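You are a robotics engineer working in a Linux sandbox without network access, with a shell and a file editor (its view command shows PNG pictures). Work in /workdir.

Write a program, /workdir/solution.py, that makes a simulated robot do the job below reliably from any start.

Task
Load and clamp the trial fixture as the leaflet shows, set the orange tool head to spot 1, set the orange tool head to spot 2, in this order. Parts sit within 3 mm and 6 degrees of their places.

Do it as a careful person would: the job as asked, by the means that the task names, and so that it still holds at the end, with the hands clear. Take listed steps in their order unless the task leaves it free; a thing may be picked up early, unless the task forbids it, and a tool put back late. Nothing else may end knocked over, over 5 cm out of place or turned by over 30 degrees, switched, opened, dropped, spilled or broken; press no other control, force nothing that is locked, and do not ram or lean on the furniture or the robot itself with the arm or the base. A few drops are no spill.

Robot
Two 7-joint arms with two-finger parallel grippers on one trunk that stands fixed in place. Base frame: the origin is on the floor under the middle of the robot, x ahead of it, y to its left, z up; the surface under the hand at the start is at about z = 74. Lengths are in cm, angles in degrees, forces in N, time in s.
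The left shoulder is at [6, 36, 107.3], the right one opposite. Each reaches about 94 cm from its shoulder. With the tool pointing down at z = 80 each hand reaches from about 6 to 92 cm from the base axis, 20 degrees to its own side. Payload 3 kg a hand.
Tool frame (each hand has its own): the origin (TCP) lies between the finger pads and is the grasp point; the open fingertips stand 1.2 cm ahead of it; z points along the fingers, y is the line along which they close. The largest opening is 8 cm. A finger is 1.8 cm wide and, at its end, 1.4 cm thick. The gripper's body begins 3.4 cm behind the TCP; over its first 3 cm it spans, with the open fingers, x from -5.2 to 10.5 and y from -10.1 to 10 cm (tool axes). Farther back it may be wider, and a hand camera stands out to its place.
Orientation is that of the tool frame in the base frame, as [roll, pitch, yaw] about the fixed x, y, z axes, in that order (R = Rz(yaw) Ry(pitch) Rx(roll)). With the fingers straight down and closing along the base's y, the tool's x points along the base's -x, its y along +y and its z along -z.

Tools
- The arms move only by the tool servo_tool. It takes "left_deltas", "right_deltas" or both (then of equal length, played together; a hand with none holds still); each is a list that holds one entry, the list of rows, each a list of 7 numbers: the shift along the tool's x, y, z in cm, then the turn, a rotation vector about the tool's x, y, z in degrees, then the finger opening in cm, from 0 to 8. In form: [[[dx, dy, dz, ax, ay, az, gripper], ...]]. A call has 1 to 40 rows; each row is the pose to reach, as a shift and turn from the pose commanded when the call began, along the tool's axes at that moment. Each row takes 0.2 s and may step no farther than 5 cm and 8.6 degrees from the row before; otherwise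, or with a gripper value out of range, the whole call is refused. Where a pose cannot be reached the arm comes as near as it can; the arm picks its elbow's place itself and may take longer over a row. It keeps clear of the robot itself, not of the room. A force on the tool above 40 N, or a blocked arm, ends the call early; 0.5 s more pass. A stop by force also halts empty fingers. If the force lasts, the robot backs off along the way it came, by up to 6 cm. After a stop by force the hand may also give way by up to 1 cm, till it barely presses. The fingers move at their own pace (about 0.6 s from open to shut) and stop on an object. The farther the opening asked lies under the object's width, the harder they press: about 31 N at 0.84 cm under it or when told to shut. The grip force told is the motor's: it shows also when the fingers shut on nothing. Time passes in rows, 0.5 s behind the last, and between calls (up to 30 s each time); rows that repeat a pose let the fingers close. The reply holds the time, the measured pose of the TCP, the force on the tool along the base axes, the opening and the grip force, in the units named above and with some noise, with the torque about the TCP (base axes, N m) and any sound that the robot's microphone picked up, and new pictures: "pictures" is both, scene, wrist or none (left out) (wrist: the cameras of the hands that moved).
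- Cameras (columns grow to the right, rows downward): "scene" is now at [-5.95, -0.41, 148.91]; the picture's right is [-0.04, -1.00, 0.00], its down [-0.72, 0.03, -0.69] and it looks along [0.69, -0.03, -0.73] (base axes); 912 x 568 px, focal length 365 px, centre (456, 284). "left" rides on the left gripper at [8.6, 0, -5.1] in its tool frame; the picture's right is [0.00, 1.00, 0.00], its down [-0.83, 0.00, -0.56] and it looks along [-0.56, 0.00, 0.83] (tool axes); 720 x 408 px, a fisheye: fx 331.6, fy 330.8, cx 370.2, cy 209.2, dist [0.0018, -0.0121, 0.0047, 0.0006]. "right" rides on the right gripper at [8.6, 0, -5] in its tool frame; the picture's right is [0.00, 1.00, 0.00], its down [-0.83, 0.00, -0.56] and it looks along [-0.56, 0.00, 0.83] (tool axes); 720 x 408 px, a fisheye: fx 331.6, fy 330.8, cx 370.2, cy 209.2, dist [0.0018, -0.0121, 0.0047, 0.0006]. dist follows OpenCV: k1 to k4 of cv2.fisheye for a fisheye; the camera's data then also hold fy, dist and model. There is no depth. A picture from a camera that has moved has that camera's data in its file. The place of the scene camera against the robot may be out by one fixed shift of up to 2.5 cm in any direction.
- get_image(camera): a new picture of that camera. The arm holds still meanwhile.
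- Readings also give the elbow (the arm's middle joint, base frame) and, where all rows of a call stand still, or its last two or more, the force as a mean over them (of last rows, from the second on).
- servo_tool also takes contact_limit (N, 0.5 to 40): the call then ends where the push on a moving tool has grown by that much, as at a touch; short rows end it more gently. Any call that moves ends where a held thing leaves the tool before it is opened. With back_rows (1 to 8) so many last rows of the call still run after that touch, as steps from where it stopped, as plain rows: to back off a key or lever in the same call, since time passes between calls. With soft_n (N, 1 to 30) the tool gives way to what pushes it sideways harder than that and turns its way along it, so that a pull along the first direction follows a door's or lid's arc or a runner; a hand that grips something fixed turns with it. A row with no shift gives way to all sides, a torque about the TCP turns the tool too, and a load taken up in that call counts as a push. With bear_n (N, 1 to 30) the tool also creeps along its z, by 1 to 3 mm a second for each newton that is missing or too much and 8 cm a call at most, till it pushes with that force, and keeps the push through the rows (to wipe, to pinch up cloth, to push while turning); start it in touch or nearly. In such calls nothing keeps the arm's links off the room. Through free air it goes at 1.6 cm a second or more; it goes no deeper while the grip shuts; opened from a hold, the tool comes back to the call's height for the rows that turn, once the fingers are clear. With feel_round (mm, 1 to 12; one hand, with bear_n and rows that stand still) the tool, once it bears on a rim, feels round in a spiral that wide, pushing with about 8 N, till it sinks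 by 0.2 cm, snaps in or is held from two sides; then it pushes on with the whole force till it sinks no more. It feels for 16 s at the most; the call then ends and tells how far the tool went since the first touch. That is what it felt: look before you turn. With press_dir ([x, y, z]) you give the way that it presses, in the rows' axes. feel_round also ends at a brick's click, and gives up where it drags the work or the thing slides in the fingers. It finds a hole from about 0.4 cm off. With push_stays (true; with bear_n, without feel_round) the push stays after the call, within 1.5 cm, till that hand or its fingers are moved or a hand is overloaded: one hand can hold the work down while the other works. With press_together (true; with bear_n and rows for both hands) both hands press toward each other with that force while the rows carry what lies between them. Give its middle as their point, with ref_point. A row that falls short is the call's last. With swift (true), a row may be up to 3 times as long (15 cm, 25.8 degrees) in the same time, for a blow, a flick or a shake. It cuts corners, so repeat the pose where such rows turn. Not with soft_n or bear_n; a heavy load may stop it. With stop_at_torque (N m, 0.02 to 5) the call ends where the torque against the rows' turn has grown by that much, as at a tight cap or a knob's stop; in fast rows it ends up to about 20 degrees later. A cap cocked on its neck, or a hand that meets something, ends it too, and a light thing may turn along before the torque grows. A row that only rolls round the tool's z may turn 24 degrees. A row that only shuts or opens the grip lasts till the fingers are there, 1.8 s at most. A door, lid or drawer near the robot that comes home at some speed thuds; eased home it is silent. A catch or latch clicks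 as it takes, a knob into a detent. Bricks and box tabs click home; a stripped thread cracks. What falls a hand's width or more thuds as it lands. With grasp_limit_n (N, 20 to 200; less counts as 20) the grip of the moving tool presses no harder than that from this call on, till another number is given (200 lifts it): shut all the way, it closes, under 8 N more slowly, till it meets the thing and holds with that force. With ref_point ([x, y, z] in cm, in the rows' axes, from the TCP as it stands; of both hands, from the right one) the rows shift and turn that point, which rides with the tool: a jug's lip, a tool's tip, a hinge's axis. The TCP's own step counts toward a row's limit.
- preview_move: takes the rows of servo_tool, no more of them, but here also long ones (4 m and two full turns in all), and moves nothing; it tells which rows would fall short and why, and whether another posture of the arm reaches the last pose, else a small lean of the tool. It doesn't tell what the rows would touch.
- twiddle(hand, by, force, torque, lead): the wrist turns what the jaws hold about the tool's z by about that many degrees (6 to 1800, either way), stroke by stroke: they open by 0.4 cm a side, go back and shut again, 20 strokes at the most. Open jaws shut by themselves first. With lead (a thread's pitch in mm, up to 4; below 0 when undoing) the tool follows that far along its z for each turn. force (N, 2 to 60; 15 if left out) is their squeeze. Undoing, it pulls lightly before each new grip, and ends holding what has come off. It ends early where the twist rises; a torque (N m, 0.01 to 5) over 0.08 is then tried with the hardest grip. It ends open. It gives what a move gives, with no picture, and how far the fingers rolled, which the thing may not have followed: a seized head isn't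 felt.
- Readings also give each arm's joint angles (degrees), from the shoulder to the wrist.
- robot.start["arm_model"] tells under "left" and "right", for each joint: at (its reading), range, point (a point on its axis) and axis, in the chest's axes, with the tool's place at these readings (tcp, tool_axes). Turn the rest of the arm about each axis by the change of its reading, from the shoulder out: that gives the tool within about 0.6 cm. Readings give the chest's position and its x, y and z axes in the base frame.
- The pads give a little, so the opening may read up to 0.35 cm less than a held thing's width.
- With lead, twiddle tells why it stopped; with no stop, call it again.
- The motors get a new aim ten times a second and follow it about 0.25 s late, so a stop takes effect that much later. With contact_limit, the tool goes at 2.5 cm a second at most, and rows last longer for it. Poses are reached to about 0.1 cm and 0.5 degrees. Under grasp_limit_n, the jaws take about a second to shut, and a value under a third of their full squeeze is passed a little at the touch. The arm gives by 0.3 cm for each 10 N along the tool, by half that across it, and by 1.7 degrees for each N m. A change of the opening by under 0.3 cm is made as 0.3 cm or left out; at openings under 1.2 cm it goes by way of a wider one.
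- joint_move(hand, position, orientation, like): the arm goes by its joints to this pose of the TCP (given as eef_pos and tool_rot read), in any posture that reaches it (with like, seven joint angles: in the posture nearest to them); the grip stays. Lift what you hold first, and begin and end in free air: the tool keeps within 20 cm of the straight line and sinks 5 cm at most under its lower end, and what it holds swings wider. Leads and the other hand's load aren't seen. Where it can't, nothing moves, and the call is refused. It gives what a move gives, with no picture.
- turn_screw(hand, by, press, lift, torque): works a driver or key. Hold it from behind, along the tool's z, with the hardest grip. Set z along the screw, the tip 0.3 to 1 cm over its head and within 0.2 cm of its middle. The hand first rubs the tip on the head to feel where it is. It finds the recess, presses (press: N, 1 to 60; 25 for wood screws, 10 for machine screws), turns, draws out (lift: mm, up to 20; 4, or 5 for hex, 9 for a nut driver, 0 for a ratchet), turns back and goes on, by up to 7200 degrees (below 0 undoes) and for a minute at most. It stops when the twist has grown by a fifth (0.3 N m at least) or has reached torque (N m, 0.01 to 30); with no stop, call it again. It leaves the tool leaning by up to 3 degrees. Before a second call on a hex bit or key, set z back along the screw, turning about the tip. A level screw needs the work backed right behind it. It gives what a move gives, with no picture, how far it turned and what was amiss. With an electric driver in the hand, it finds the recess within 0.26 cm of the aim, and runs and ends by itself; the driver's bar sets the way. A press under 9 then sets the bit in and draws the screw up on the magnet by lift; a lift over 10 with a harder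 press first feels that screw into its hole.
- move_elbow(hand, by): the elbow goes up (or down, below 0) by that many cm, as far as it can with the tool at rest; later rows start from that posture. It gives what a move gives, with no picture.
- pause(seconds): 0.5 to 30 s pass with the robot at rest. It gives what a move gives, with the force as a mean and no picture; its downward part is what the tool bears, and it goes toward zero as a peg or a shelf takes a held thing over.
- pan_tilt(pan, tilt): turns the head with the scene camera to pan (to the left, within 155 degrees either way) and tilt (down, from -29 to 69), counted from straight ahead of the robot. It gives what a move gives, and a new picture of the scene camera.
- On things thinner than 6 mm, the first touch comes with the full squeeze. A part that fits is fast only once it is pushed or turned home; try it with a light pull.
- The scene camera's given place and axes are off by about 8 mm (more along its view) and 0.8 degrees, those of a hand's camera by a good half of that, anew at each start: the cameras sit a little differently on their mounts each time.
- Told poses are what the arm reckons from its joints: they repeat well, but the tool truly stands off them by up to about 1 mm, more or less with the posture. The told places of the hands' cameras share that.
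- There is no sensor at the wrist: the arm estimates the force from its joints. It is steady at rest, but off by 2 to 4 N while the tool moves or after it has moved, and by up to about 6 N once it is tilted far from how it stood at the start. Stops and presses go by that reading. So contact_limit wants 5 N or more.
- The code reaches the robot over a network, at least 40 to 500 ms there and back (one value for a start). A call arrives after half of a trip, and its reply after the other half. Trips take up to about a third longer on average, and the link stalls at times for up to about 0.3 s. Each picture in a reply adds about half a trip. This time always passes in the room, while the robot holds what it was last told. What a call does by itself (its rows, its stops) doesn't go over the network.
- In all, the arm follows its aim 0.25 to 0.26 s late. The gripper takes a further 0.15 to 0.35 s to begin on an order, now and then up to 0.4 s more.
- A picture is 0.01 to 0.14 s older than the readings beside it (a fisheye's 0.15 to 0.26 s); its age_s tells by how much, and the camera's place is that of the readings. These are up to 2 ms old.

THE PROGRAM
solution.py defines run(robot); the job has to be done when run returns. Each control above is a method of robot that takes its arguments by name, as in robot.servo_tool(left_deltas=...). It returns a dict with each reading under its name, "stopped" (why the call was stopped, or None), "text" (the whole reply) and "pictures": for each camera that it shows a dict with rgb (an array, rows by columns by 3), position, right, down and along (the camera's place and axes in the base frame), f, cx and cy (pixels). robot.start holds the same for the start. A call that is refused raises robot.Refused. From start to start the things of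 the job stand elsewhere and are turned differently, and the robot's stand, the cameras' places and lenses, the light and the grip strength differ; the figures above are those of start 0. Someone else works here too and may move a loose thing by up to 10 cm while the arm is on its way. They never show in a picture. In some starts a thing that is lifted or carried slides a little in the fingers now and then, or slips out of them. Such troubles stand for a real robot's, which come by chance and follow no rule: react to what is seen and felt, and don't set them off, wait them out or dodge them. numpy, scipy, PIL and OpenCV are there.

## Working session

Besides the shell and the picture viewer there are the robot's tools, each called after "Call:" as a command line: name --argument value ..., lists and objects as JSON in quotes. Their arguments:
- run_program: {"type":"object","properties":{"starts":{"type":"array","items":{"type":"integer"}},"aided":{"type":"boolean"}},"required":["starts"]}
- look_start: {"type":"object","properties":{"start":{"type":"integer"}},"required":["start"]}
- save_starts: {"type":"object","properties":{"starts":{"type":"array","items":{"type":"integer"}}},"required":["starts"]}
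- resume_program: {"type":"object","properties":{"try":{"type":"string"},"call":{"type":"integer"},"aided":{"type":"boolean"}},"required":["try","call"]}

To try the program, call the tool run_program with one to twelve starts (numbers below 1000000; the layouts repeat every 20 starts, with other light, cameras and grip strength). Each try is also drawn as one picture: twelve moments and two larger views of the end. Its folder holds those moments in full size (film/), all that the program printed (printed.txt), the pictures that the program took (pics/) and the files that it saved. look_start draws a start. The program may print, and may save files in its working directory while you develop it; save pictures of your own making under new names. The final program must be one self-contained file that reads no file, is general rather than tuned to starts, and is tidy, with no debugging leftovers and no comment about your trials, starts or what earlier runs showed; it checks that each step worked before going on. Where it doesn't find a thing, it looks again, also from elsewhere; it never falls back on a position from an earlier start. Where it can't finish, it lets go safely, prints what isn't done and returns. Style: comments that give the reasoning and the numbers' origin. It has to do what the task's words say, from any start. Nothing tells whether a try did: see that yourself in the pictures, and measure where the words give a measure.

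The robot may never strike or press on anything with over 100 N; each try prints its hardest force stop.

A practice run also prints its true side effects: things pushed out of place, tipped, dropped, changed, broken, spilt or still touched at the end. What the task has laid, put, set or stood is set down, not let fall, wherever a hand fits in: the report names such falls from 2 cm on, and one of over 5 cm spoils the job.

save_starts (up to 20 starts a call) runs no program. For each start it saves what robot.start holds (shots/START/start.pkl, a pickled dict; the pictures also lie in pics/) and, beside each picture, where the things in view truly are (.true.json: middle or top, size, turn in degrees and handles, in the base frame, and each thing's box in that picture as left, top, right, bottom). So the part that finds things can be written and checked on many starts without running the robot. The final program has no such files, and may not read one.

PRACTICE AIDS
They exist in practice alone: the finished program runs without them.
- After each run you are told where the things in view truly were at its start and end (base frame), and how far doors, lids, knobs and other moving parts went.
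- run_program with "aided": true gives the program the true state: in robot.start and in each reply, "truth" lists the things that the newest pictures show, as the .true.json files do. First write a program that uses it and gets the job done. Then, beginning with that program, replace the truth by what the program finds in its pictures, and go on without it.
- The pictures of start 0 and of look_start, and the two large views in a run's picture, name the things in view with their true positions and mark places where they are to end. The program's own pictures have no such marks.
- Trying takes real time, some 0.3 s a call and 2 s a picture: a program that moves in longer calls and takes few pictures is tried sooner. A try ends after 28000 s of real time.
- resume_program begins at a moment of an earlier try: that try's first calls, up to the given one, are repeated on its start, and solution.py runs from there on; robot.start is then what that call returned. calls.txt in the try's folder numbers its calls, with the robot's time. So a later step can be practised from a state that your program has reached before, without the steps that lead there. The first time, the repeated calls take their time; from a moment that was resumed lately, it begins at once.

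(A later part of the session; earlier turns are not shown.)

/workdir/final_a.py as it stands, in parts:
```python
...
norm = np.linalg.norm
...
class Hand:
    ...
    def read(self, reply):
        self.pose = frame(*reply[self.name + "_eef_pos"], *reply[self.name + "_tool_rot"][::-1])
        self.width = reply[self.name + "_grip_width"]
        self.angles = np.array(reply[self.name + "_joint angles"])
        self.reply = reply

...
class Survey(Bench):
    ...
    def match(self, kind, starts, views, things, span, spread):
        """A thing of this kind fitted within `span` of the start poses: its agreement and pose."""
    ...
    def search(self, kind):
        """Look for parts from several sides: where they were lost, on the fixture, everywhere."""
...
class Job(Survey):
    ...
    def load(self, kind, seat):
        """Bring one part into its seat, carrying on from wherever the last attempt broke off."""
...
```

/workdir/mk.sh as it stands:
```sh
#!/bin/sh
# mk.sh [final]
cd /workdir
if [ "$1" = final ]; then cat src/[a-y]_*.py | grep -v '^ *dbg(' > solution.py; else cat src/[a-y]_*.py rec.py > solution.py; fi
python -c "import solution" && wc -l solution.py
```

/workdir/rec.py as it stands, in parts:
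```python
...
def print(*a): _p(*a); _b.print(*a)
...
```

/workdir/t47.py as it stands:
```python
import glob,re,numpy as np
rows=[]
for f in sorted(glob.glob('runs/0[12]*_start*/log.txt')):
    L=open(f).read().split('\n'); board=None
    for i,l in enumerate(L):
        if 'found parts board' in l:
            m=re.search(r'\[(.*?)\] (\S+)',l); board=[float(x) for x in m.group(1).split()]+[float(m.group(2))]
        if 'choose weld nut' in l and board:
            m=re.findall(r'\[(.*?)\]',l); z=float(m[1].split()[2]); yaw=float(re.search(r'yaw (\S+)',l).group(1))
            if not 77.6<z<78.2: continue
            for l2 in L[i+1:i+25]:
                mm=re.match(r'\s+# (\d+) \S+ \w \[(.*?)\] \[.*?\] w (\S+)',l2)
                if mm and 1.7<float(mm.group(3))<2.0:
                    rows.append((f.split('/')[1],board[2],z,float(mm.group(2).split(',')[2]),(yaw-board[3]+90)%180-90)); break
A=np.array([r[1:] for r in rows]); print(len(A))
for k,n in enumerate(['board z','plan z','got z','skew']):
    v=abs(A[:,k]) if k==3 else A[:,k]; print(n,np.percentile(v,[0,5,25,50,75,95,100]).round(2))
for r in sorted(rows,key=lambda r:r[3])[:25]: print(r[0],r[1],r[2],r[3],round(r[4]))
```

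Call:
run_program --starts '[400,401,402,403,404,405,406,407,408,409]'

```text
start 400: the program ran to its end; ended at 571 s after 216 calls; force stops 0; side effects: none; picture: runs/033_start400/film.png
truly, at the start (base frame, cm): locating pin middle [55.5, -11.3, 76.1], turned 45.0 degrees; seat bracket middle [70.3, 47.2, 76.0], turned 104.0 degrees; locating pin middle [44.0, -9.2, 76.1], turned -70.0 degrees; seat bracket middle [47.1, 29.3, 76.0], turned 127.0 degrees; short cross member middle [59.1, -18.7, 74.8], turned 3.0 degrees; black weld nut middle [56.2, -31.3, 77.1], turned -75.0 degrees; black weld nut middle [57.8, -37.0, 77.1], turned -58.0 degrees; black weld nut middle [61.9, -29.7, 77.1], turned -41.0 degrees; black weld nut middle [63.5, -35.4, 77.1], turned -24.0 degrees; orange tool head middle [69.5, 32.5, 84.5], slid to 0.0 (shut 0.0, open 34.5); left toggle clamp middle [53.5, 13.5, 81.8], turned to 85.0 degrees (shut 0.0, open 85.0); right toggle clamp middle [53.5, 0.5, 81.8], turned to 85.0 degrees (shut 0.0, open 85.0); grey parts board middle [62.7, -32.6, 75.3], turned -75.0 degrees; leaflet middle [89.9, 7.3, 87.3], turned -91.0 degrees
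truly, at the end (base frame, cm): locating pin middle [62.0, -5.8, 77.9], turned 75.0 degrees; seat bracket middle [62.1, 13.4, 80.2], turned -90.0 degrees; locating pin middle [62.0, 19.8, 77.9], turned -113.0 degrees; seat bracket middle [62.1, 0.4, 80.2], turned -90.0 degrees; short cross member middle [62.1, 7.0, 78.8], turned 90.0 degrees; black weld nut middle [62.1, 15.9, 79.0], turned -90.0 degrees; black weld nut middle [62.1, 2.9, 79.0], turned -89.0 degrees; black weld nut middle [62.0, -1.9, 79.0], turned -151.0 degrees; black weld nut middle [62.0, 11.1, 79.0], turned -31.0 degrees; orange tool head middle [69.5, 0.5, 84.5], slid to 32.01 (shut 0.0, open 34.5); grey parts board middle [62.7, -32.6, 75.3], turned -75.0 degrees
truly, parts that move: orange tool head slides from 0 (shut) to 345 (open) mm: 0 at the start, 0 to 320.1 on the way, 320.1 at the end; left toggle clamp turns from 0 (shut) to 85 (open) degrees: 85 at the start, -0 to 85 on the way, 0 at the end; right toggle clamp turns from 0 (shut) to 85 (open) degrees: 85 at the start, -0 to 85 on the way, -0 at the end
The job is done.

start 401: the program ran to its end; ended at 549 s after 209 calls; force stops 0; side effects: none; picture: runs/033_start401/film.png
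truly, at the start (base frame, cm): locating pin middle [61.7, -31.3, 76.1], turned 110.0 degrees; seat bracket middle [55.5, 62.3, 76.0], turned -60.0 degrees; locating pin middle [43.2, -13.7, 76.1], turned 57.0 degrees; seat bracket middle [46.7, 39.3, 76.0], turned -42.0 degrees; short cross member middle [56.3, -4.7, 74.8], turned 3.0 degrees; black weld nut middle [50.6, -17.2, 77.1], turned -92.0 degrees; black weld nut middle [50.4, -23.2, 77.1], turned -75.0 degrees; black weld nut middle [56.6, -17.4, 77.1], turned -58.0 degrees; black weld nut middle [56.4, -23.4, 77.1], turned -41.0 degrees; orange tool head middle [69.5, 42.5, 84.5], slid to 0.0 (shut 0.0, open 34.5); left toggle clamp middle [53.5, 23.5, 81.8], turned to 85.0 degrees (shut 0.0, open 85.0); right toggle clamp middle [53.5, 10.5, 81.8], turned to 85.0 degrees (shut 0.0, open 85.0); grey parts board middle [56.5, -20.4, 75.3], turned -92.0 degrees
truly, at the end (base frame, cm): locating pin middle [62.0, 4.2, 77.9], turned 169.0 degrees; seat bracket middle [62.1, 23.5, 80.2], turned -90.0 degrees; locating pin middle [62.0, 29.8, 77.9], turned 11.0 degrees; seat bracket middle [62.1, 10.6, 80.2], turned -90.0 degrees; short cross member middle [61.9, 17.1, 78.8], turned -90.0 degrees; black weld nut middle [62.1, 25.9, 79.0], turned -30.0 degrees; black weld nut middle [62.0, 12.9, 79.0], turned 30.0 degrees; black weld nut middle [62.0, 21.0, 79.0], turned 30.0 degrees; black weld nut middle [61.9, 8.1, 79.0], turned -90.0 degrees; orange tool head middle [69.5, 10.5, 84.5], slid to 32.01 (shut 0.0, open 34.5); left toggle clamp middle [57.1, 23.5, 83.3], turned to 0.2 degrees (shut 0.0, open 85.0)
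truly, parts that move: orange tool head slides from 0 (shut) to 345 (open) mm: 0 at the start, 0 to 320.1 on the way, 320.1 at the end; left toggle clamp turns from 0 (shut) to 85 (open) degrees: 85 at the start, 0.2 to 85 on the way, 0.2 at the end; right toggle clamp turns from 0 (shut) to 85 (open) degrees: 85 at the start, 0 to 85 on the way, 0 at the end
The job is done.

start 402: the program ran to its end; ended at 571 s after 208 calls; force stops 0; side effects: none; picture: runs/033_start402/film.png
truly, at the start (base frame, cm): locating pin middle [41.5, 6.0, 76.1], turned 79.0 degrees; seat bracket middle [39.2, 49.7, 76.0], turned -49.0 degrees; locating pin middle [36.0, -9.3, 76.1], turned -123.0 degrees; seat bracket middle [37.7, 13.9, 76.0], turned 123.0 degrees; short cross member middle [50.9, -0.4, 74.8], turned -1.0 degrees; black weld nut middle [39.0, -12.7, 77.1], turned -83.0 degrees; black weld nut middle [39.7, -18.6, 77.1], turned -66.0 degrees; black weld nut middle [45.0, -12.0, 77.1], turned -49.0 degrees; black weld nut middle [45.6, -17.9, 77.1], turned -32.0 degrees; orange tool head middle [59.5, 47.5, 84.5], slid to 0.0 (shut 0.0, open 34.5); left toggle clamp middle [43.5, 28.5, 81.8], turned to 85.0 degrees (shut 0.0, open 85.0); right toggle clamp middle [43.5, 15.5, 81.8], turned to 85.0 degrees (shut 0.0, open 85.0); grey parts board middle [45.3, -15.0, 75.3], turned -83.0 degrees
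truly, at the end (base frame, cm): locating pin middle [52.0, 9.2, 77.9], turned 108.0 degrees; seat bracket middle [52.1, 28.4, 80.2], turned -90.0 degrees; locating pin middle [52.0, 34.8, 77.9], turned 40.0 degrees; seat bracket middle [52.1, 15.4, 80.2], turned -90.0 degrees; short cross member middle [52.0, 22.1, 78.8], turned 90.0 degrees; black weld nut middle [52.1, 26.1, 79.0], turned -30.0 degrees; black weld nut middle [52.0, 17.9, 79.0], turned 29.0 degrees; black weld nut middle [52.0, 30.9, 79.0], turned 30.0 degrees; black weld nut middle [52.0, 13.0, 79.0], turned 30.0 degrees; orange tool head middle [59.5, 15.5, 84.5], slid to 32.04 (shut 0.0, open 34.5); left toggle clamp middle [47.1, 28.5, 83.3], turned to 0.0 degrees (shut 0.0, open 85.0)
truly, parts that move: orange tool head slides from 0 (shut) to 345 (open) mm: 0 at the start, 0 to 320.4 on the way, 320.4 at the end; left toggle clamp turns from 0 (shut) to 85 (open) degrees: 85 at the start, 0 to 85 on the way, 0 at the end; right toggle clamp turns from 0 (shut) to 85 (open) degrees: 85 at the start, -0 to 85 on the way, -0 at the end
The job is done.

start 403: the program ran to its end; ended at 650 s after 237 calls; force stops 0; side effects: none; picture: runs/033_start403/film.png
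truly, at the start (base frame, cm): locating pin middle [74.2, -16.6, 76.1], turned 144.0 degrees; seat bracket middle [58.4, 52.2, 76.0], turned -112.0 degrees; locating pin middle [48.2, -30.3, 76.1], turned -99.0 degrees; seat bracket middle [46.7, 7.5, 76.0], turned -173.0 degrees; short cross member middle [60.0, -22.2, 74.8], turned 0.0 degrees; black weld nut middle [55.4, -36.8, 77.1], turned -87.0 degrees; black weld nut middle [55.8, -42.8, 77.1], turned -70.0 degrees; black weld nut middle [61.4, -36.5, 77.1], turned -53.0 degrees; black weld nut middle [61.8, -42.5, 77.1], turned -36.0 degrees; orange tool head middle [69.5, 27.5, 84.5], slid to 0.0 (shut 0.0, open 34.5); left toggle clamp middle [53.5, 8.5, 81.8], turned to 85.0 degrees (shut 0.0, open 85.0); right toggle clamp middle [53.5, -4.5, 81.8], turned to 85.0 degrees (shut 0.0, open 85.0); grey parts board middle [61.6, -39.5, 75.3], turned -87.0 degrees
truly, at the end (base frame, cm): locating pin middle [62.0, -10.8, 77.9], turned -155.0 degrees; seat bracket middle [62.1, 8.6, 80.2], turned -90.0 degrees; locating pin middle [62.0, 14.8, 77.9], turned -37.0 degrees; seat bracket middle [62.0, -4.5, 80.2], turned -90.0 degrees; short cross member middle [62.0, 1.9, 78.8], turned 90.0 degrees; black weld nut middle [62.0, 10.9, 79.0], turned -90.0 degrees; black weld nut middle [62.0, -2.1, 79.0], turned -90.0 degrees; black weld nut middle [62.0, -7.0, 79.0], turned -150.0 degrees; black weld nut middle [62.0, 6.1, 79.0], turned -30.0 degrees; orange tool head middle [69.5, -4.5, 84.5], slid to 31.99 (shut 0.0, open 34.5); grey parts board middle [61.6, -39.5, 75.3], turned -87.0 degrees
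truly, parts that move: orange tool head slides from 0 (shut) to 345 (open) mm: 0 at the start, 0 to 319.9 on the way, 319.9 at the end; left toggle clamp turns from 0 (shut) to 85 (open) degrees: 85 at the start, 0 to 85 on the way, 0 at the end; right toggle clamp turns from 0 (shut) to 85 (open) degrees: 85 at the start, -0 to 85 on the way, -0 at the end
load seat bracket 2: the seat bracket is no longer where it was
The job is done.

start 404: the program ran to its end; ended at 597 s after 225 calls; force stops 0; side effects: none; picture: runs/033_start404/film.png
truly, at the start (base frame, cm): locating pin middle [45.6, 7.8, 76.1], turned -134.0 degrees; seat bracket middle [47.0, 36.5, 76.0], turned -102.0 degrees; locating pin middle [55.8, -34.9, 76.1], turned 174.0 degrees; seat bracket middle [47.6, 22.3, 76.0], turned -104.0 degrees; short cross member middle [57.2, -12.1, 74.8], turned -173.0 degrees; black weld nut middle [56.8, -25.1, 77.1], turned -103.0 degrees; black weld nut middle [55.4, -30.9, 77.1], turned -86.0 degrees; black weld nut middle [62.6, -26.4, 77.1], turned -69.0 degrees; black weld nut middle [61.3, -32.3, 77.1], turned -52.0 degrees; orange tool head middle [69.5, 37.5, 84.5], slid to 0.0 (shut 0.0, open 34.5); left toggle clamp middle [53.5, 18.5, 81.8], turned to 85.0 degrees (shut 0.0, open 85.0); right toggle clamp middle [53.5, 5.5, 81.8], turned to 85.0 degrees (shut 0.0, open 85.0); grey parts board middle [61.9, -29.4, 75.3], turned -103.0 degrees; leaflet middle [92.3, 4.7, 87.3], turned -108.0 degrees
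truly, at the end (base frame, cm): locating pin middle [62.0, 24.8, 77.9], turned 106.0 degrees; seat bracket middle [62.1, 18.5, 80.2], turned -90.0 degrees; locating pin middle [62.0, -0.8, 77.9], turned -138.0 degrees; seat bracket middle [62.1, 5.6, 80.2], turned -90.0 degrees; short cross member middle [62.1, 11.9, 78.8], turned -90.0 degrees; black weld nut middle [62.1, 20.9, 79.0], turned -30.0 degrees; black weld nut middle [62.0, 7.9, 79.0], turned -90.0 degrees; black weld nut middle [62.1, 3.1, 79.0], turned -151.0 degrees; black weld nut middle [62.1, 16.1, 79.0], turned -90.0 degrees; orange tool head middle [69.5, 5.5, 84.5], slid to 32.04 (shut 0.0, open 34.5)
truly, parts that move: orange tool head slides from 0 (shut) to 345 (open) mm: 0 at the start, 0 to 320.4 on the way, 320.4 at the end; left toggle clamp turns from 0 (shut) to 85 (open) degrees: 85 at the start, 0.2 to 85 on the way, 0.2 at the end; right toggle clamp turns from 0 (shut) to 85 (open) degrees: 85 at the start, 0.2 to 85 on the way, 0.2 at the end
The job is done.

start 405: the program ran to its end; ended at 638 s after 213 calls; force stops 0; side effects: none; picture: runs/033_start405/film.png
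truly, at the start (base frame, cm): locating pin middle [37.9, -10.1, 76.1], turned -28.0 degrees; seat bracket middle [36.7, 44.3, 76.0], turned 33.0 degrees; locating pin middle [53.1, -29.5, 76.1], turned -155.0 degrees; seat bracket middle [38.7, 57.3, 76.0], turned -131.0 degrees; short cross member middle [48.3, 0.3, 74.8], turned -10.0 degrees; black weld nut middle [46.6, -10.9, 77.1], turned -92.0 degrees; black weld nut middle [46.4, -16.9, 77.1], turned -75.0 degrees; black weld nut middle [52.5, -11.1, 77.1], turned -58.0 degrees; black weld nut middle [52.4, -17.1, 77.1], turned -41.0 degrees; orange tool head middle [59.5, 47.5, 84.5], slid to 0.0 (shut 0.0, open 34.5); left toggle clamp middle [43.5, 28.5, 81.8], turned to 85.0 degrees (shut 0.0, open 85.0); grey parts board middle [52.5, -14.1, 75.3], turned -92.0 degrees; right toggle clamp middle [43.5, 15.5, 81.8], turned to 85.0 degrees (shut 0.0, open 85.0)
truly, at the end (base frame, cm): locating pin middle [52.0, 34.8, 77.9], turned 142.0 degrees; seat bracket middle [52.0, 28.5, 80.2], turned -90.0 degrees; locating pin middle [52.0, 9.2, 77.9], turned -98.0 degrees; seat bracket middle [52.0, 15.5, 80.2], turned -90.0 degrees; short cross member middle [52.0, 22.0, 78.8], turned 90.0 degrees; black weld nut middle [52.1, 30.9, 79.0], turned -30.0 degrees; black weld nut middle [52.1, 17.9, 79.0], turned 30.0 degrees; black weld nut middle [52.1, 26.1, 79.0], turned 30.0 degrees; black weld nut middle [52.0, 13.1, 79.0], turned -90.0 degrees; orange tool head middle [59.5, 15.5, 84.5], slid to 32.03 (shut 0.0, open 34.5); left toggle clamp middle [47.1, 28.5, 83.3], turned to -0.0 degrees (shut 0.0, open 85.0)
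truly, parts that move: orange tool head slides from 0 (shut) to 345 (open) mm: 0 at the start, 0 to 320.6 on the way, 320.3 at the end; left toggle clamp turns from 0 (shut) to 85 (open) degrees: 85 at the start, -0 to 85 on the way, -0 at the end; right toggle clamp turns from 0 (shut) to 85 (open) degrees: 85 at the start, -0 to 85 on the way, -0 at the end
The job is done.

start 406: the program ran to its end; ended at 769 s after 267 calls; force stops 0; side effects: none; picture: runs/033_start406/film.png
truly, at the start (base frame, cm): locating pin middle [58.2, 5.2, 76.1], turned 151.0 degrees; seat bracket middle [52.7, 46.6, 76.0], turned -11.0 degrees; locating pin middle [51.1, 0.1, 76.1], turned 179.0 degrees; seat bracket middle [53.3, 26.8, 76.0], turned 14.0 degrees; short cross member middle [68.0, -5.7, 74.8], turned 0.0 degrees; black weld nut middle [71.5, -21.7, 77.1], turned -78.0 degrees; black weld nut middle [72.7, -27.6, 77.1], turned -61.0 degrees; black weld nut middle [77.4, -20.5, 77.1], turned -44.0 degrees; black weld nut middle [78.6, -26.4, 77.1], turned -27.0 degrees; orange tool head middle [74.5, 42.5, 84.5], slid to 0.0 (shut 0.0, open 34.5); left toggle clamp middle [58.5, 23.5, 81.8], turned to 85.0 degrees (shut 0.0, open 85.0); right toggle clamp middle [58.5, 10.5, 81.8], turned to 85.0 degrees (shut 0.0, open 85.0); grey parts board middle [78.0, -23.4, 75.3], turned -78.0 degrees
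truly, at the end (base frame, cm): locating pin middle [67.0, 4.2, 77.9], turned 151.0 degrees; seat bracket middle [67.0, 23.5, 80.2], turned -90.0 degrees; locating pin middle [67.0, 29.8, 77.9], turned 120.0 degrees; seat bracket middle [67.1, 10.6, 80.2], turned -90.0 degrees; short cross member middle [66.9, 17.1, 78.8], turned 90.0 degrees; black weld nut middle [67.0, 25.8, 79.0], turned -30.0 degrees; black weld nut middle [67.0, 21.0, 79.0], turned -89.0 degrees; black weld nut middle [67.1, 8.0, 79.0], turned -150.0 degrees; black weld nut middle [67.1, 12.9, 79.0], turned -29.0 degrees; orange tool head middle [74.5, 10.4, 84.5], slid to 32.04 (shut 0.0, open 34.5)
truly, parts that move: orange tool head slides from 0 (shut) to 345 (open) mm: 0 at the start, 0 to 320.5 on the way, 320.4 at the end; left toggle clamp turns from 0 (shut) to 85 (open) degrees: 85 at the start, 0 to 85 on the way, 0 at the end; right toggle clamp turns from 0 (shut) to 85 (open) degrees: 85 at the start, 0.2 to 85 on the way, 0.2 at the end
load weld nut 2: stopped in row 11 (left hand): the held thing left the tool; the commanded pose is now the measured one
The job is done.

start 407: the program ran to its end; ended at 560 s after 211 calls; force stops 0; side effects: none; picture: runs/033_start407/film.png
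truly, at the start (base frame, cm): locating pin middle [51.1, -11.9, 76.1], turned 51.0 degrees; seat bracket middle [44.5, 48.9, 76.0], turned -167.0 degrees; locating pin middle [43.6, -14.1, 76.1], turned -74.0 degrees; seat bracket middle [41.9, 26.5, 76.0], turned -73.0 degrees; short cross member middle [55.6, -5.4, 74.8], turned 2.0 degrees; black weld nut middle [61.7, -18.3, 77.1], turned -92.0 degrees; black weld nut middle [61.5, -24.3, 77.1], turned -75.0 degrees; black weld nut middle [67.7, -18.5, 77.1], turned -58.0 degrees; black weld nut middle [67.5, -24.5, 77.1], turned -41.0 degrees; orange tool head middle [64.5, 42.5, 84.5], slid to 0.0 (shut 0.0, open 34.5); left toggle clamp middle [48.5, 23.5, 81.8], turned to 85.0 degrees (shut 0.0, open 85.0); right toggle clamp middle [48.5, 10.5, 81.8], turned to 85.0 degrees (shut 0.0, open 85.0); grey parts board middle [67.6, -21.5, 75.3], turned -92.0 degrees; leaflet middle [92.1, 23.8, 87.3], turned -107.0 degrees
truly, at the end (base frame, cm): locating pin middle [57.0, 4.2, 77.9], turned 80.0 degrees; seat bracket middle [57.1, 10.5, 80.2], turned -90.0 degrees; locating pin middle [57.0, 29.8, 77.9], turned 91.0 degrees; seat bracket middle [57.1, 23.6, 80.2], turned -90.0 degrees; short cross member middle [57.0, 17.0, 78.8], turned -90.0 degrees; black weld nut middle [57.1, 25.9, 79.0], turned -30.0 degrees; black weld nut middle [57.0, 12.9, 79.0], turned -90.0 degrees; black weld nut middle [57.0, 8.0, 79.0], turned -150.0 degrees; black weld nut middle [57.1, 21.1, 79.0], turned -30.0 degrees; orange tool head middle [64.5, 10.4, 84.5], slid to 32.04 (shut 0.0, open 34.5); left toggle clamp middle [52.1, 23.5, 83.3], turned to -0.0 degrees (shut 0.0, open 85.0)
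truly, parts that move: orange tool head slides from 0 (shut) to 345 (open) mm: 0 at the start, 0 to 320.4 on the way, 320.4 at the end; left toggle clamp turns from 0 (shut) to 85 (open) degrees: 85 at the start, -0 to 85 on the way, -0 at the end; right toggle clamp turns from 0 (shut) to 85 (open) degrees: 85 at the start, -0 to 85 on the way, 0 at the end
The job is done.

start 408: the program ran to its end; ended at 724 s after 262 calls; force stops 1, the hardest at 40 N; side effects: none; picture: runs/033_start408/film.png
truly, at the start (base frame, cm): locating pin middle [45.7, 5.2, 76.1], turned -61.0 degrees; seat bracket middle [53.7, 49.1, 76.0], turned -26.0 degrees; locating pin middle [46.9, -37.3, 76.1], turned -22.0 degrees; seat bracket middle [45.8, 29.4, 76.0], turned -74.0 degrees; short cross member middle [64.4, -9.7, 74.8], turned -173.0 degrees; black weld nut middle [55.1, -22.6, 77.1], turned -91.0 degrees; black weld nut middle [55.0, -28.6, 77.1], turned -74.0 degrees; black weld nut middle [61.1, -22.7, 77.1], turned -57.0 degrees; black weld nut middle [61.0, -28.7, 77.1], turned -40.0 degrees; orange tool head middle [69.5, 37.5, 84.5], slid to 0.0 (shut 0.0, open 34.5); left toggle clamp middle [53.5, 18.5, 81.8], turned to 85.0 degrees (shut 0.0, open 85.0); right toggle clamp middle [53.5, 5.5, 81.8], turned to 85.0 degrees (shut 0.0, open 85.0); grey parts board middle [61.1, -25.7, 75.3], turned -91.0 degrees
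truly, at the end (base frame, cm): locating pin middle [62.0, 24.8, 77.9], turned 164.0 degrees; seat bracket middle [62.1, 18.5, 80.2], turned -90.0 degrees; locating pin middle [62.0, -0.8, 77.9], turned 37.0 degrees; seat bracket middle [62.1, 5.4, 80.2], turned -90.0 degrees; short cross member middle [62.0, 11.9, 78.8], turned -90.0 degrees; black weld nut middle [62.1, 20.9, 79.0], turned 30.0 degrees; black weld nut middle [62.0, 7.9, 79.0], turned -90.0 degrees; black weld nut middle [62.0, 3.1, 79.0], turned -150.0 degrees; black weld nut middle [62.1, 16.1, 79.0], turned -91.0 degrees; orange tool head middle [69.5, 5.4, 84.5], slid to 32.04 (shut 0.0, open 34.5)
truly, parts that move: orange tool head slides from 0 (shut) to 345 (open) mm: 0 at the start, 0 to 320.4 on the way, 320.4 at the end; left toggle clamp turns from 0 (shut) to 85 (open) degrees: 85 at the start, -0 to 85 on the way, -0 at the end; right toggle clamp turns from 0 (shut) to 85 (open) degrees: 85 at the start, -0 to 85 on the way, 0 at the end
load weld nut 1: the weld nut did not come between the fingers as it should
load weld nut 1: stopped in row 24 (left hand): the held thing left the tool; the commanded pose is now the measured one
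The job is done.

start 409: the program ran to its end; ended at 579 s after 212 calls; force stops 0; side effects: none; picture: runs/033_start409/film.png
truly, at the start (base frame, cm): locating pin middle [74.5, -21.4, 76.1], turned 19.0 degrees; seat bracket middle [47.5, 45.5, 76.0], turned -137.0 degrees; locating pin middle [62.5, -10.3, 76.1], turned 117.0 degrees; seat bracket middle [46.8, 19.3, 76.0], turned 46.0 degrees; short cross member middle [46.2, -5.5, 74.8], turned -84.0 degrees; black weld nut middle [51.6, -25.6, 77.1], turned -100.0 degrees; black weld nut middle [50.5, -31.5, 77.1], turned -83.0 degrees; black weld nut middle [57.5, -26.6, 77.1], turned -66.0 degrees; black weld nut middle [56.5, -32.5, 77.1], turned -49.0 degrees; orange tool head middle [69.5, 32.5, 84.5], slid to 0.0 (shut 0.0, open 34.5); left toggle clamp middle [53.5, 13.5, 81.8], turned to 85.0 degrees (shut 0.0, open 85.0); right toggle clamp middle [53.5, 0.5, 81.8], turned to 85.0 degrees (shut 0.0, open 85.0); grey parts board middle [57.0, -29.5, 75.3], turned -100.0 degrees
truly, at the end (base frame, cm): locating pin middle [62.0, -5.8, 77.9], turned 79.0 degrees; seat bracket middle [62.1, 13.6, 80.2], turned -90.0 degrees; locating pin middle [62.0, 19.8, 77.9], turned 87.0 degrees; seat bracket middle [62.1, 0.5, 80.2], turned -90.0 degrees; short cross member middle [62.1, 7.0, 78.8], turned -90.0 degrees; black weld nut middle [62.1, 15.9, 79.0], turned -30.0 degrees; black weld nut middle [62.0, 2.9, 79.0], turned -90.0 degrees; black weld nut middle [62.1, -1.9, 79.0], turned -150.0 degrees; black weld nut middle [62.1, 11.1, 79.0], turned -90.0 degrees; orange tool head middle [69.5, 0.5, 84.5], slid to 32.02 (shut 0.0, open 34.5); grey parts board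 middle [57.0, -29.5, 75.3], turned -100.0 degrees
truly, parts that move: orange tool head slides from 0 (shut) to 345 (open) mm: 0 at the start, 0 to 320.2 on the way, 320.2 at the end; left toggle clamp turns from 0 (shut) to 85 (open) degrees: 85 at the start, 0 to 85 on the way, 0 at the end; right toggle clamp turns from 0 (shut) to 85 (open) degrees: 85 at the start, 0.3 to 85 on the way, 0.3 at the end
The job is done.
```

```bash
cd /workdir/runs/033_start408 && ls; head -3 calls.txt | cut -c1-300; grep -n -i "stop" calls.txt | cut -c1-260; ls pics | tr '\n' ' ' | sed 's/[0-9]*_[a-z]*\.json //g' | cut -c1-1200
```

```text
calls.txt
film
film.png
pics
printed.txt
solution.py
1 4.1 s servo_tool
2 5.6 s joint_move
3 7.7 s servo_tool
000_left.png 000_right.png 000_scene.png 005_left.png 008_left.png 011_left.png 013_left.png 016_left.png 019_left.png 021_left.png 026_right.png 032_right.png 036_right.png 039_right.png 045_right.png 049_right.png 052_right.png 058_left.png 060_left.png 068_left.png 074_left.png 079_right.png 081_right.png 087_right.png 095_right.png 097_right.png 099_right.png 105_right.png 108_right.png 113_right.png 117_left.png 119_left.png 125_left.png 130_left.png 133_left.png 135_left.png 140_left.png 146_left.png 148_left.png 150_left.png 158_right.png 161_right.png 164_left.png 166_left.png 173_left.png 175_left.png 178_left.png 180_left.png 192_right.png 196_right.png 199_left.png 201_left.png 207_left.png 212_left.png 216_right.png 218_right.png 224_right.png 229_right.png 234_left.png 237_right.png 239_right.png 245_right.png 250_right.png 252_right.png 254_right.png 260_right.png 265_right.png 277_left.png 287_left.png 296_left.png 305_left.png 
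```

```bash
cd /workdir && python - <<'EOF'
import json,glob,numpy as np,cv2
d='runs/033_start408/pics/'
for f in sorted(glob.glob(d+'1[3-8]*.json')):
    c=json.load(open(f)); print(f[len(d):],np.round(c['position'],1),np.round(c['along'],2))
ims=[]
for n in ('148_left','150_left','158_right','161_right','164_left','166_left'):
    im=np.ascontiguousarray(cv2.imread(d+n+'.png')[::-1,::-1]); cv2.putText(im,n,(4,16),0,.6,(255,255,0),2); ims.append(im)
cv2.imwrite('pics/a.png',cv2.resize(np.vstack([np.hstack(ims[i:i+2]) for i in (0,2,4)]),None,fx=.8,fy=.8,interpolation=cv2.INTER_AREA))
EOF
sed -n 120,140p runs/033_start408/calls.txt | tr '\n' ';'
```

```text
130_left.json [64.2 23.1 95.2] [-0.   -0.27 -0.96]
133_left.json [46.6 34.5 93. ] [ 0.08 -0.27 -0.96]
135_left.json [46.5 34.5 88. ] [ 0.08 -0.27 -0.96]
140_left.json [64.1 10.1 93.1] [ 0.   -0.28 -0.96]
146_left.json [64.2 10.  95.1] [-0.   -0.27 -0.96]
148_left.json [ 51.1 -15.1  90.9] [ 0.26 -0.5  -0.83]
150_left.json [ 51.  -15.2  86. ] [ 0.28 -0.49 -0.83]
158_right.json [ 48.7 -21.7 100.6] [ 0.24 -0.02 -0.97]
161_right.json [ 53.9 -33.5  99.1] [ 0.04  0.41 -0.91]
164_left.json [ 51.1 -15.2  90.8] [ 0.27 -0.49 -0.83]
166_left.json [ 51.3 -15.2  86. ] [ 0.26 -0.49 -0.83]
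173_left.json [ 62.9   6.9 101.6] [ 0.16  0.18 -0.97]
175_left.json [ 59.3  19.7 100.1] [ 0.31 -0.26 -0.91]
178_left.json [61.   7.2 92.9] [ 0.24 -0.   -0.97]
180_left.json [61.1  7.1 87.8] [ 0.24 -0.   -0.97]
120 338.4 s servo_tool;121 339.6 s servo_tool;122 340.8 s servo_tool;123 343.7 s servo_tool;124 349.1 s servo_tool;125 353.3 s servo_tool;126 354.2 s servo_tool;127 358.4 s servo_tool;128 359.3 s servo_tool;129 364.1 s servo_tool;130 369.6 s servo_tool;131 370.4 s servo_tool;132 372.2 s servo_tool;133 373.1 s servo_tool;134 375.5 s servo_tool;135 377.2 s servo_tool;136 378.6 s servo_tool;137 384.5 s servo_tool;138 388.4 s servo_tool;139 389.2 s servo_tool;140 393.5 s servo_tool;
```

View /workdir/pics/a.png

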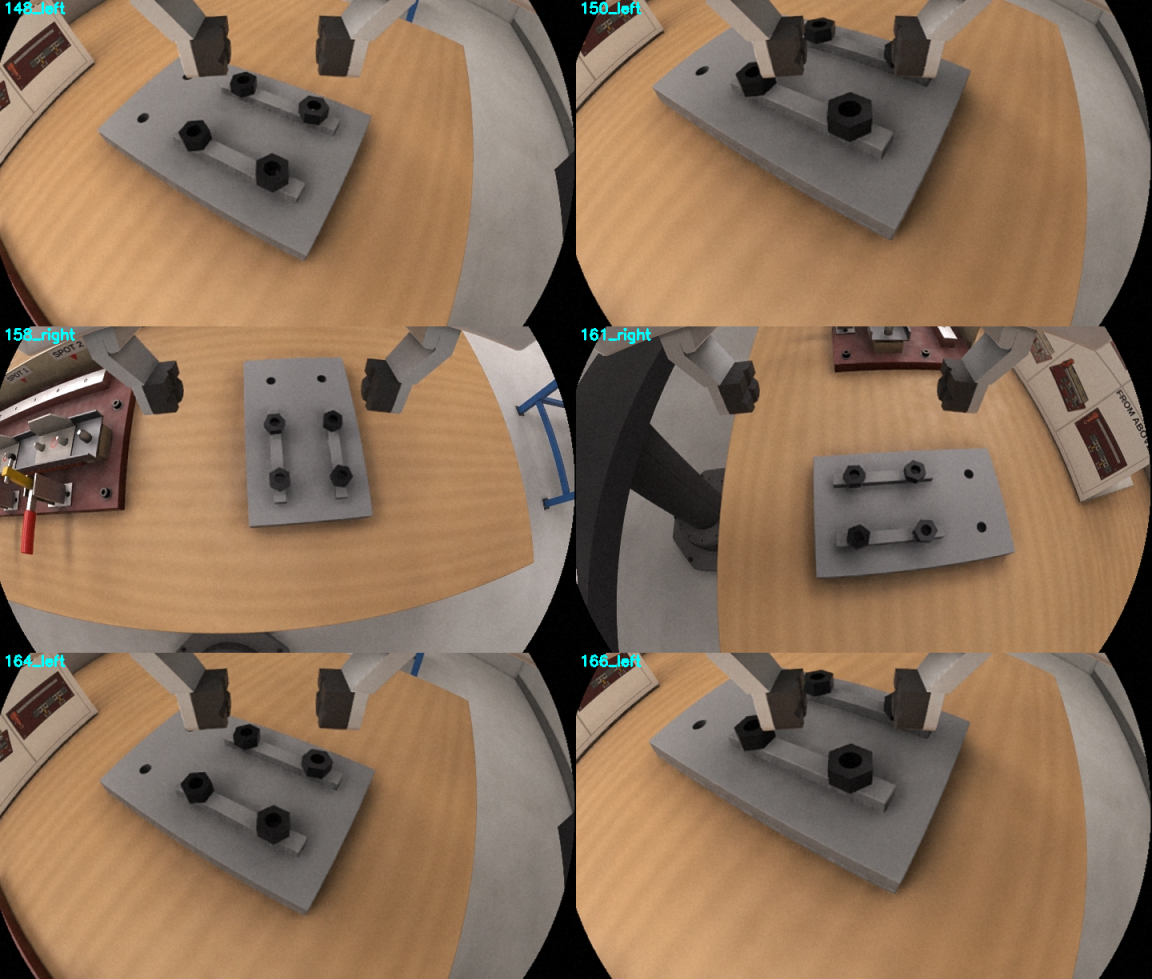

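```bash
cd /workdir && sed -n 112,123p runs/033_start408/calls.txt | tr '\n' ';'; ./mk.sh
```

```text
112 324.4 s servo_tool;113 325.7 s servo_tool;114 327.8 s servo_tool;115 328.7 s servo_tool;116 332.5 s servo_tool;117 333.3 s servo_tool;118 335.2 s servo_tool;119 336.0 s servo_tool;120 338.4 s servo_tool;121 339.6 s servo_tool;122 340.8 s servo_tool;123 343.7 s servo_tool;1824 solution.py
```

Call:
run_program --starts '[408]'

```text
start 408: the program ran to its end; ended at 867 s after 298 calls; force stops 0; side effects: none; picture: runs/034_start408/film.png
truly, at the start (base frame, cm): locating pin middle [45.7, 5.2, 76.1], turned -61.0 degrees; seat bracket middle [53.7, 49.1, 76.0], turned -26.0 degrees; locating pin middle [46.9, -37.3, 76.1], turned -22.0 degrees; seat bracket middle [45.8, 29.4, 76.0], turned -74.0 degrees; short cross member middle [64.4, -9.7, 74.8], turned -173.0 degrees; black weld nut middle [55.1, -22.6, 77.1], turned -91.0 degrees; black weld nut middle [55.0, -28.6, 77.1], turned -74.0 degrees; black weld nut middle [61.1, -22.7, 77.1], turned -57.0 degrees; black weld nut middle [61.0, -28.7, 77.1], turned -40.0 degrees; orange tool head middle [69.5, 37.5, 84.5], slid to 0.0 (shut 0.0, open 34.5); left toggle clamp middle [53.5, 18.5, 81.8], turned to 85.0 degrees (shut 0.0, open 85.0); right toggle clamp middle [53.5, 5.5, 81.8], turned to 85.0 degrees (shut 0.0, open 85.0); grey parts board middle [61.1, -25.7, 75.3], turned -91.0 degrees
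truly, at the end (base frame, cm): locating pin middle [62.0, 24.8, 77.9], turned 164.0 degrees; seat bracket middle [62.1, 18.5, 80.2], turned -90.0 degrees; locating pin middle [62.0, -0.8, 77.9], turned 35.0 degrees; seat bracket middle [62.1, 5.5, 80.2], turned -90.0 degrees; short cross member middle [62.0, 12.0, 78.8], turned -90.0 degrees; black weld nut middle [62.0, 3.1, 79.0], turned -90.0 degrees; black weld nut middle [62.1, 16.0, 79.0], turned -90.0 degrees; black weld nut middle [62.0, 7.9, 79.0], turned -150.0 degrees; black weld nut middle [62.1, 20.9, 79.0], turned 31.0 degrees; orange tool head middle [69.5, 5.4, 84.5], slid to 32.04 (shut 0.0, open 34.5)
truly, parts that move: orange tool head slides from 0 (shut) to 345 (open) mm: 0 at the start, 0 to 320.4 on the way, 320.4 at the end; left toggle clamp turns from 0 (shut) to 85 (open) degrees: 85 at the start, -0 to 85 on the way, -0 at the end; right toggle clamp turns from 0 (shut) to 85 (open) degrees: 85 at the start, -0 to 85 on the way, 0 at the end
load weld nut 1: stopped in row 27 (left hand): the held thing left the tool; the commanded pose is now the measured one
load weld nut 1: stopped in row 15 (left hand): the held thing left the tool; the commanded pose is now the measured one
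load weld nut 1: stopped in row 18 (right hand): the held thing left the tool; the commanded pose is now the measured one
The job is done.
```

```bash
cd /workdir && cp final_a.py solution.py && awk '/choose weld nut/{f=1} f' runs/034_start408/log.txt | sed 's/  */ /g' | cut -c1-165 | head -13; grep -h "choose weld\|left the tool;.*\|found weld" runs/034_start408/log.txt | grep -v ^load | sed 's/ j \[[^]]*\]//; s/  */ /g' | cut -c1-100 | tail -16; python t47.py | head -5; cat > t52.py <<'EOF'
import glob,re,numpy as np
for f in sorted(glob.glob('runs/03*_start*/log.txt')):
    L=open(f).read().split('\n'); out=[]
    for i,l in enumerate(L):
        if 'found parts board' in l: by=float(re.search(r'\] (\S+)',l).group(1))
        if 'choose weld nut' in l:
            m=re.findall(r'\[(.*?)\]',l); z=float(m[1].split()[2]); yaw=float(re.search(r'yaw (\S+)',l).group(1))
            if not 77.6<z<78.2: continue
            prev=None
            for l2 in L[i+1:i+25]:
                mm=re.match(r'\s+# (\d+) \S+ (\w) \[(.*?)\] \[.*?\] w (\S+) f \[(.*?)\]',l2)
                if not mm: continue
                F=np.array(mm.group(5).split(','),float); Z=float(mm.group(3).split(',')[2])
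                if 1.7<float(mm.group(4))<2.0:
                    out.append('%s%d z%.2f df%.0f'%(mm.group(2),(yaw-by+90)%180-90,prev[1]-77.8,np.linalg.norm(F-prev[0]))); break
                prev=F,Z
    print(f.split('/')[1][9:],'; '.join(out))
EOF
python t52.py
```

```text
 . choose weld nut 4.13 left [0. 0. 1.4] [ 55.08 -22.62 77.88] yaw -60.95 tilt 0.0 3.3
 # 113 333.5 l [55.11, -22.67, 85.99] [-179.9, -0.2, 119.2] w 3.33 f [0.8, 0.8, -1.8] j [33, 58, 27, 65, -25, 63, 0] 
 # 114 334.3 l [55.13, -22.64, 86.01] [-179.9, -0.1, 119.2] w 3.33 f [0.7, 0.9, -1.8] j [33, 58, 27, 65, -25, 63, 0] pictures=wrist 
 . match weld nut [ 55.19 -22.67 76.49 0. 0. -0.81] 0.59 1 1.2
 # 115 336.2 l [55.16, -22.67, 80.96] [179.7, 0.1, 119.2] w 3.33 f [1.3, 0.3, -0.5] j [34, 62, 25, 64, -26, 58, 0] 
 # 116 337.1 l [55.17, -22.67, 80.97] [179.7, 0.1, 119.2] w 3.33 f [1.3, 0.3, -0.5] j [34, 62, 25, 64, -26, 58, 0] pictures=wrist 
 . match weld nut [ 55.17 -22.68 76.53 0. 0. -0.2 ] 0.69 1 0.4
 # 117 339.5 l [55.15, -22.64, 77.93] [-179.8, -0.2, 119.7] w 3.33 f [1.2, 0.4, -0.9] j [35, 66, 24, 62, -26, 57, 0] contact_limit=6 
 # 118 341.2 l [55.16, -22.73, 77.92] [-179.9, -0.1, 119.7] w 1.82 f [1.1, 1.6, -1.8] j [35, 66, 24, 62, -26, 57, 0] 
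 # 119 342.6 l [55.22, -22.68, 78.97] [-179.8, -0.1, 119.7] w 1.82 f [1.1, -0.3, -4.1] j [35, 65, 24, 63, -26, 58, 0] 
 # 120 348.9 l [67.75, 18.94, 85.93] [-179.7, 0.0, -179.8] w 0.0 f [1.4, 0.2, -1.8] j [1, 33, 16, 107, -12, 42, 23] stopped in row 27 (left hand): the held thing lef
load weld nut 1: stopped in row 27 (left hand): the held thing left the tool; the commanded pose is now the measured one
 # 121 351.8 l [66.99, 19.24, 94.08] [179.9, -19.9, -175.6] w 8.0 f [1.1, -0.3, -2.1] j [0, 35, 18, 87, -3, 78, 22] 
 # 120 348.9 l [67.75, 18.94, 85.93] [-179.7, 0.0, -179.8] w 0.0 f [1.4, 0.2, -1.8] stopped in row 2
 . found weld nut [67.49 18.2 76.02] -0.27 0.0 0.5
 . choose weld nut 104.63 left [-0. -0. 1.55] [67.49 18.2 77.09] yaw -0.0 tilt 20.0 2.5
 . found weld nut [44.43 -8.03 74.45] -0.01 0.0 0.67
 . choose weld nut 2.97 left [0. 0. 1.4] [44.43 -8.03 75.38] yaw -60.01 tilt -0.0 3.3
 # 151 454.3 l [63.7, -7.23, 85.95] [-180.0, -0.1, 169.2] w 0.0 f [0.9, 0.5, -1.3] stopped in row 15
 . found weld nut [59.37 -7.38 74.46] 37.66 0.0 0.69
 . choose weld nut 100.36 right [0. 0. 1.4] [ 60.98 -28.65 77.87] yaw -9.89 tilt 0.0 3.3
 # 167 505.6 r [45.0, -7.82, 78.5] [179.7, 0.0, -180.0] w 0.0 f [-0.7, -0.2, 1.2] stopped in row 18 
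 . found weld nut [45.03 -7.86 74.45] -0.69 0.0 0.69
 . choose weld nut 2.97 left [0. 0. 1.4] [45.03 -7.86 75.38] yaw -60.69 tilt 0.0 3.3
 . choose weld nut 2.86 right [0. 0. 1.4] [ 55. -28.62 77.87] yaw 15.44 tilt 0.0 3.3
 . choose weld nut 2.3 right [0. 0. 1.4] [ 61.07 -22.67 77.86] yaw 93.47 tilt -0.0 3.3
 . choose weld nut 103.49 right [0. 0. 1.3] [59.33 -7.42 75.28] yaw 38.0 tilt 0.0 2.5
 . found weld nut [45. -7.95 74.44] 1.26 0.0 0.67
 . choose weld nut 3.29 right [0. 0. 1.4] [45. -7.95 75.37] yaw 61.26 tilt -0.0 3.3
141
board z [75.25 75.25 75.27 75.29 75.3  75.34 75.34]
plan z [77.81 77.84 77.88 77.9  77.93 77.97 77.99]
got z [77.77 77.81 77.86 77.9  77.93 77.97 78.02]
skew [1.000e-02 2.100e-01 7.310e+00 1.680e+01 4.680e+01 8.578e+01 8.822e+01]
263 r0 z0.16 df0; r-9 z0.16 df0; r19 z0.15 df1; r-84 z0.15 df0
300 r1 z0.15 df1; r-9 z0.20 df1; r18 z0.12 df1; r-86 z0.17 df0
301 l-60 z0.09 df1; l-85 z0.15 df1; l77 z0.11 df0; r51 z0.16 df0; r76 z0.10 df1
302 l-85 z0.16 df0; l-59 z0.15 df0; l77 z0.10 df0; l-69 z0.17 df0
308 l-59 z0.13 df0; r-8 z0.19 df1; r16 z0.08 df0; r-85 z0.13 df0
309 r0 z0.11 df1; r50 z0.14 df0
310 r0 z0.23 df0; r-11 z0.18 df0; r18 z0.09 df1; r-85 z0.20 df1
311 r0 z0.17 df0; r-9 z0.20 df1; r17 z0.16 df0; r-85 z0.17 df0
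309 r0 z0.19 df0; r50 z0.13 df0; r17 z0.13 df0; r-84 z0.17 df1
312 r0 z0.18 df0; r-10 z0.24 df0; r17 z0.20 df0; r-86 z0.14 df0
314 r0 z0.15 df1; r17 z0.18 df0; r-8 z0.23 df0; r-85 z0.09 df2
315 l-60 z0.17 df0; l-85 z0.14 df0; r-8 z0.20 df0; l77 z0.11 df0
316 r0 z0.14 df0; r-9 z0.13 df0; r17 z0.11 df1; r-86 z0.17 df0
317 l-60 z0.14 df0; r-8 z0.22 df0; r17 z0.22 df0; r-86 z0.12 df0
318 r1 z0.15 df0; r-9 z0.12 df1; r16 z0.14 df0; r-86 z0.13 df1
322 l-59 z0.13 df0; l-85 z0.09 df0; l77 z0.12 df0; l-70 z0.10 df0
326 r0 z0.13 df0; r17 z0.15 df0; r-8 z0.25 df0; r-85 z0.22 df0
329 l-60 z0.10 df0; r50 z0.17 df0; r16 z0.16 df0; r-85 z0.14 df0
408 l-60 z0.13 df2; r-9 z0.11 df0; r16 z0.08 df1; r-85 z0.01 df0
```

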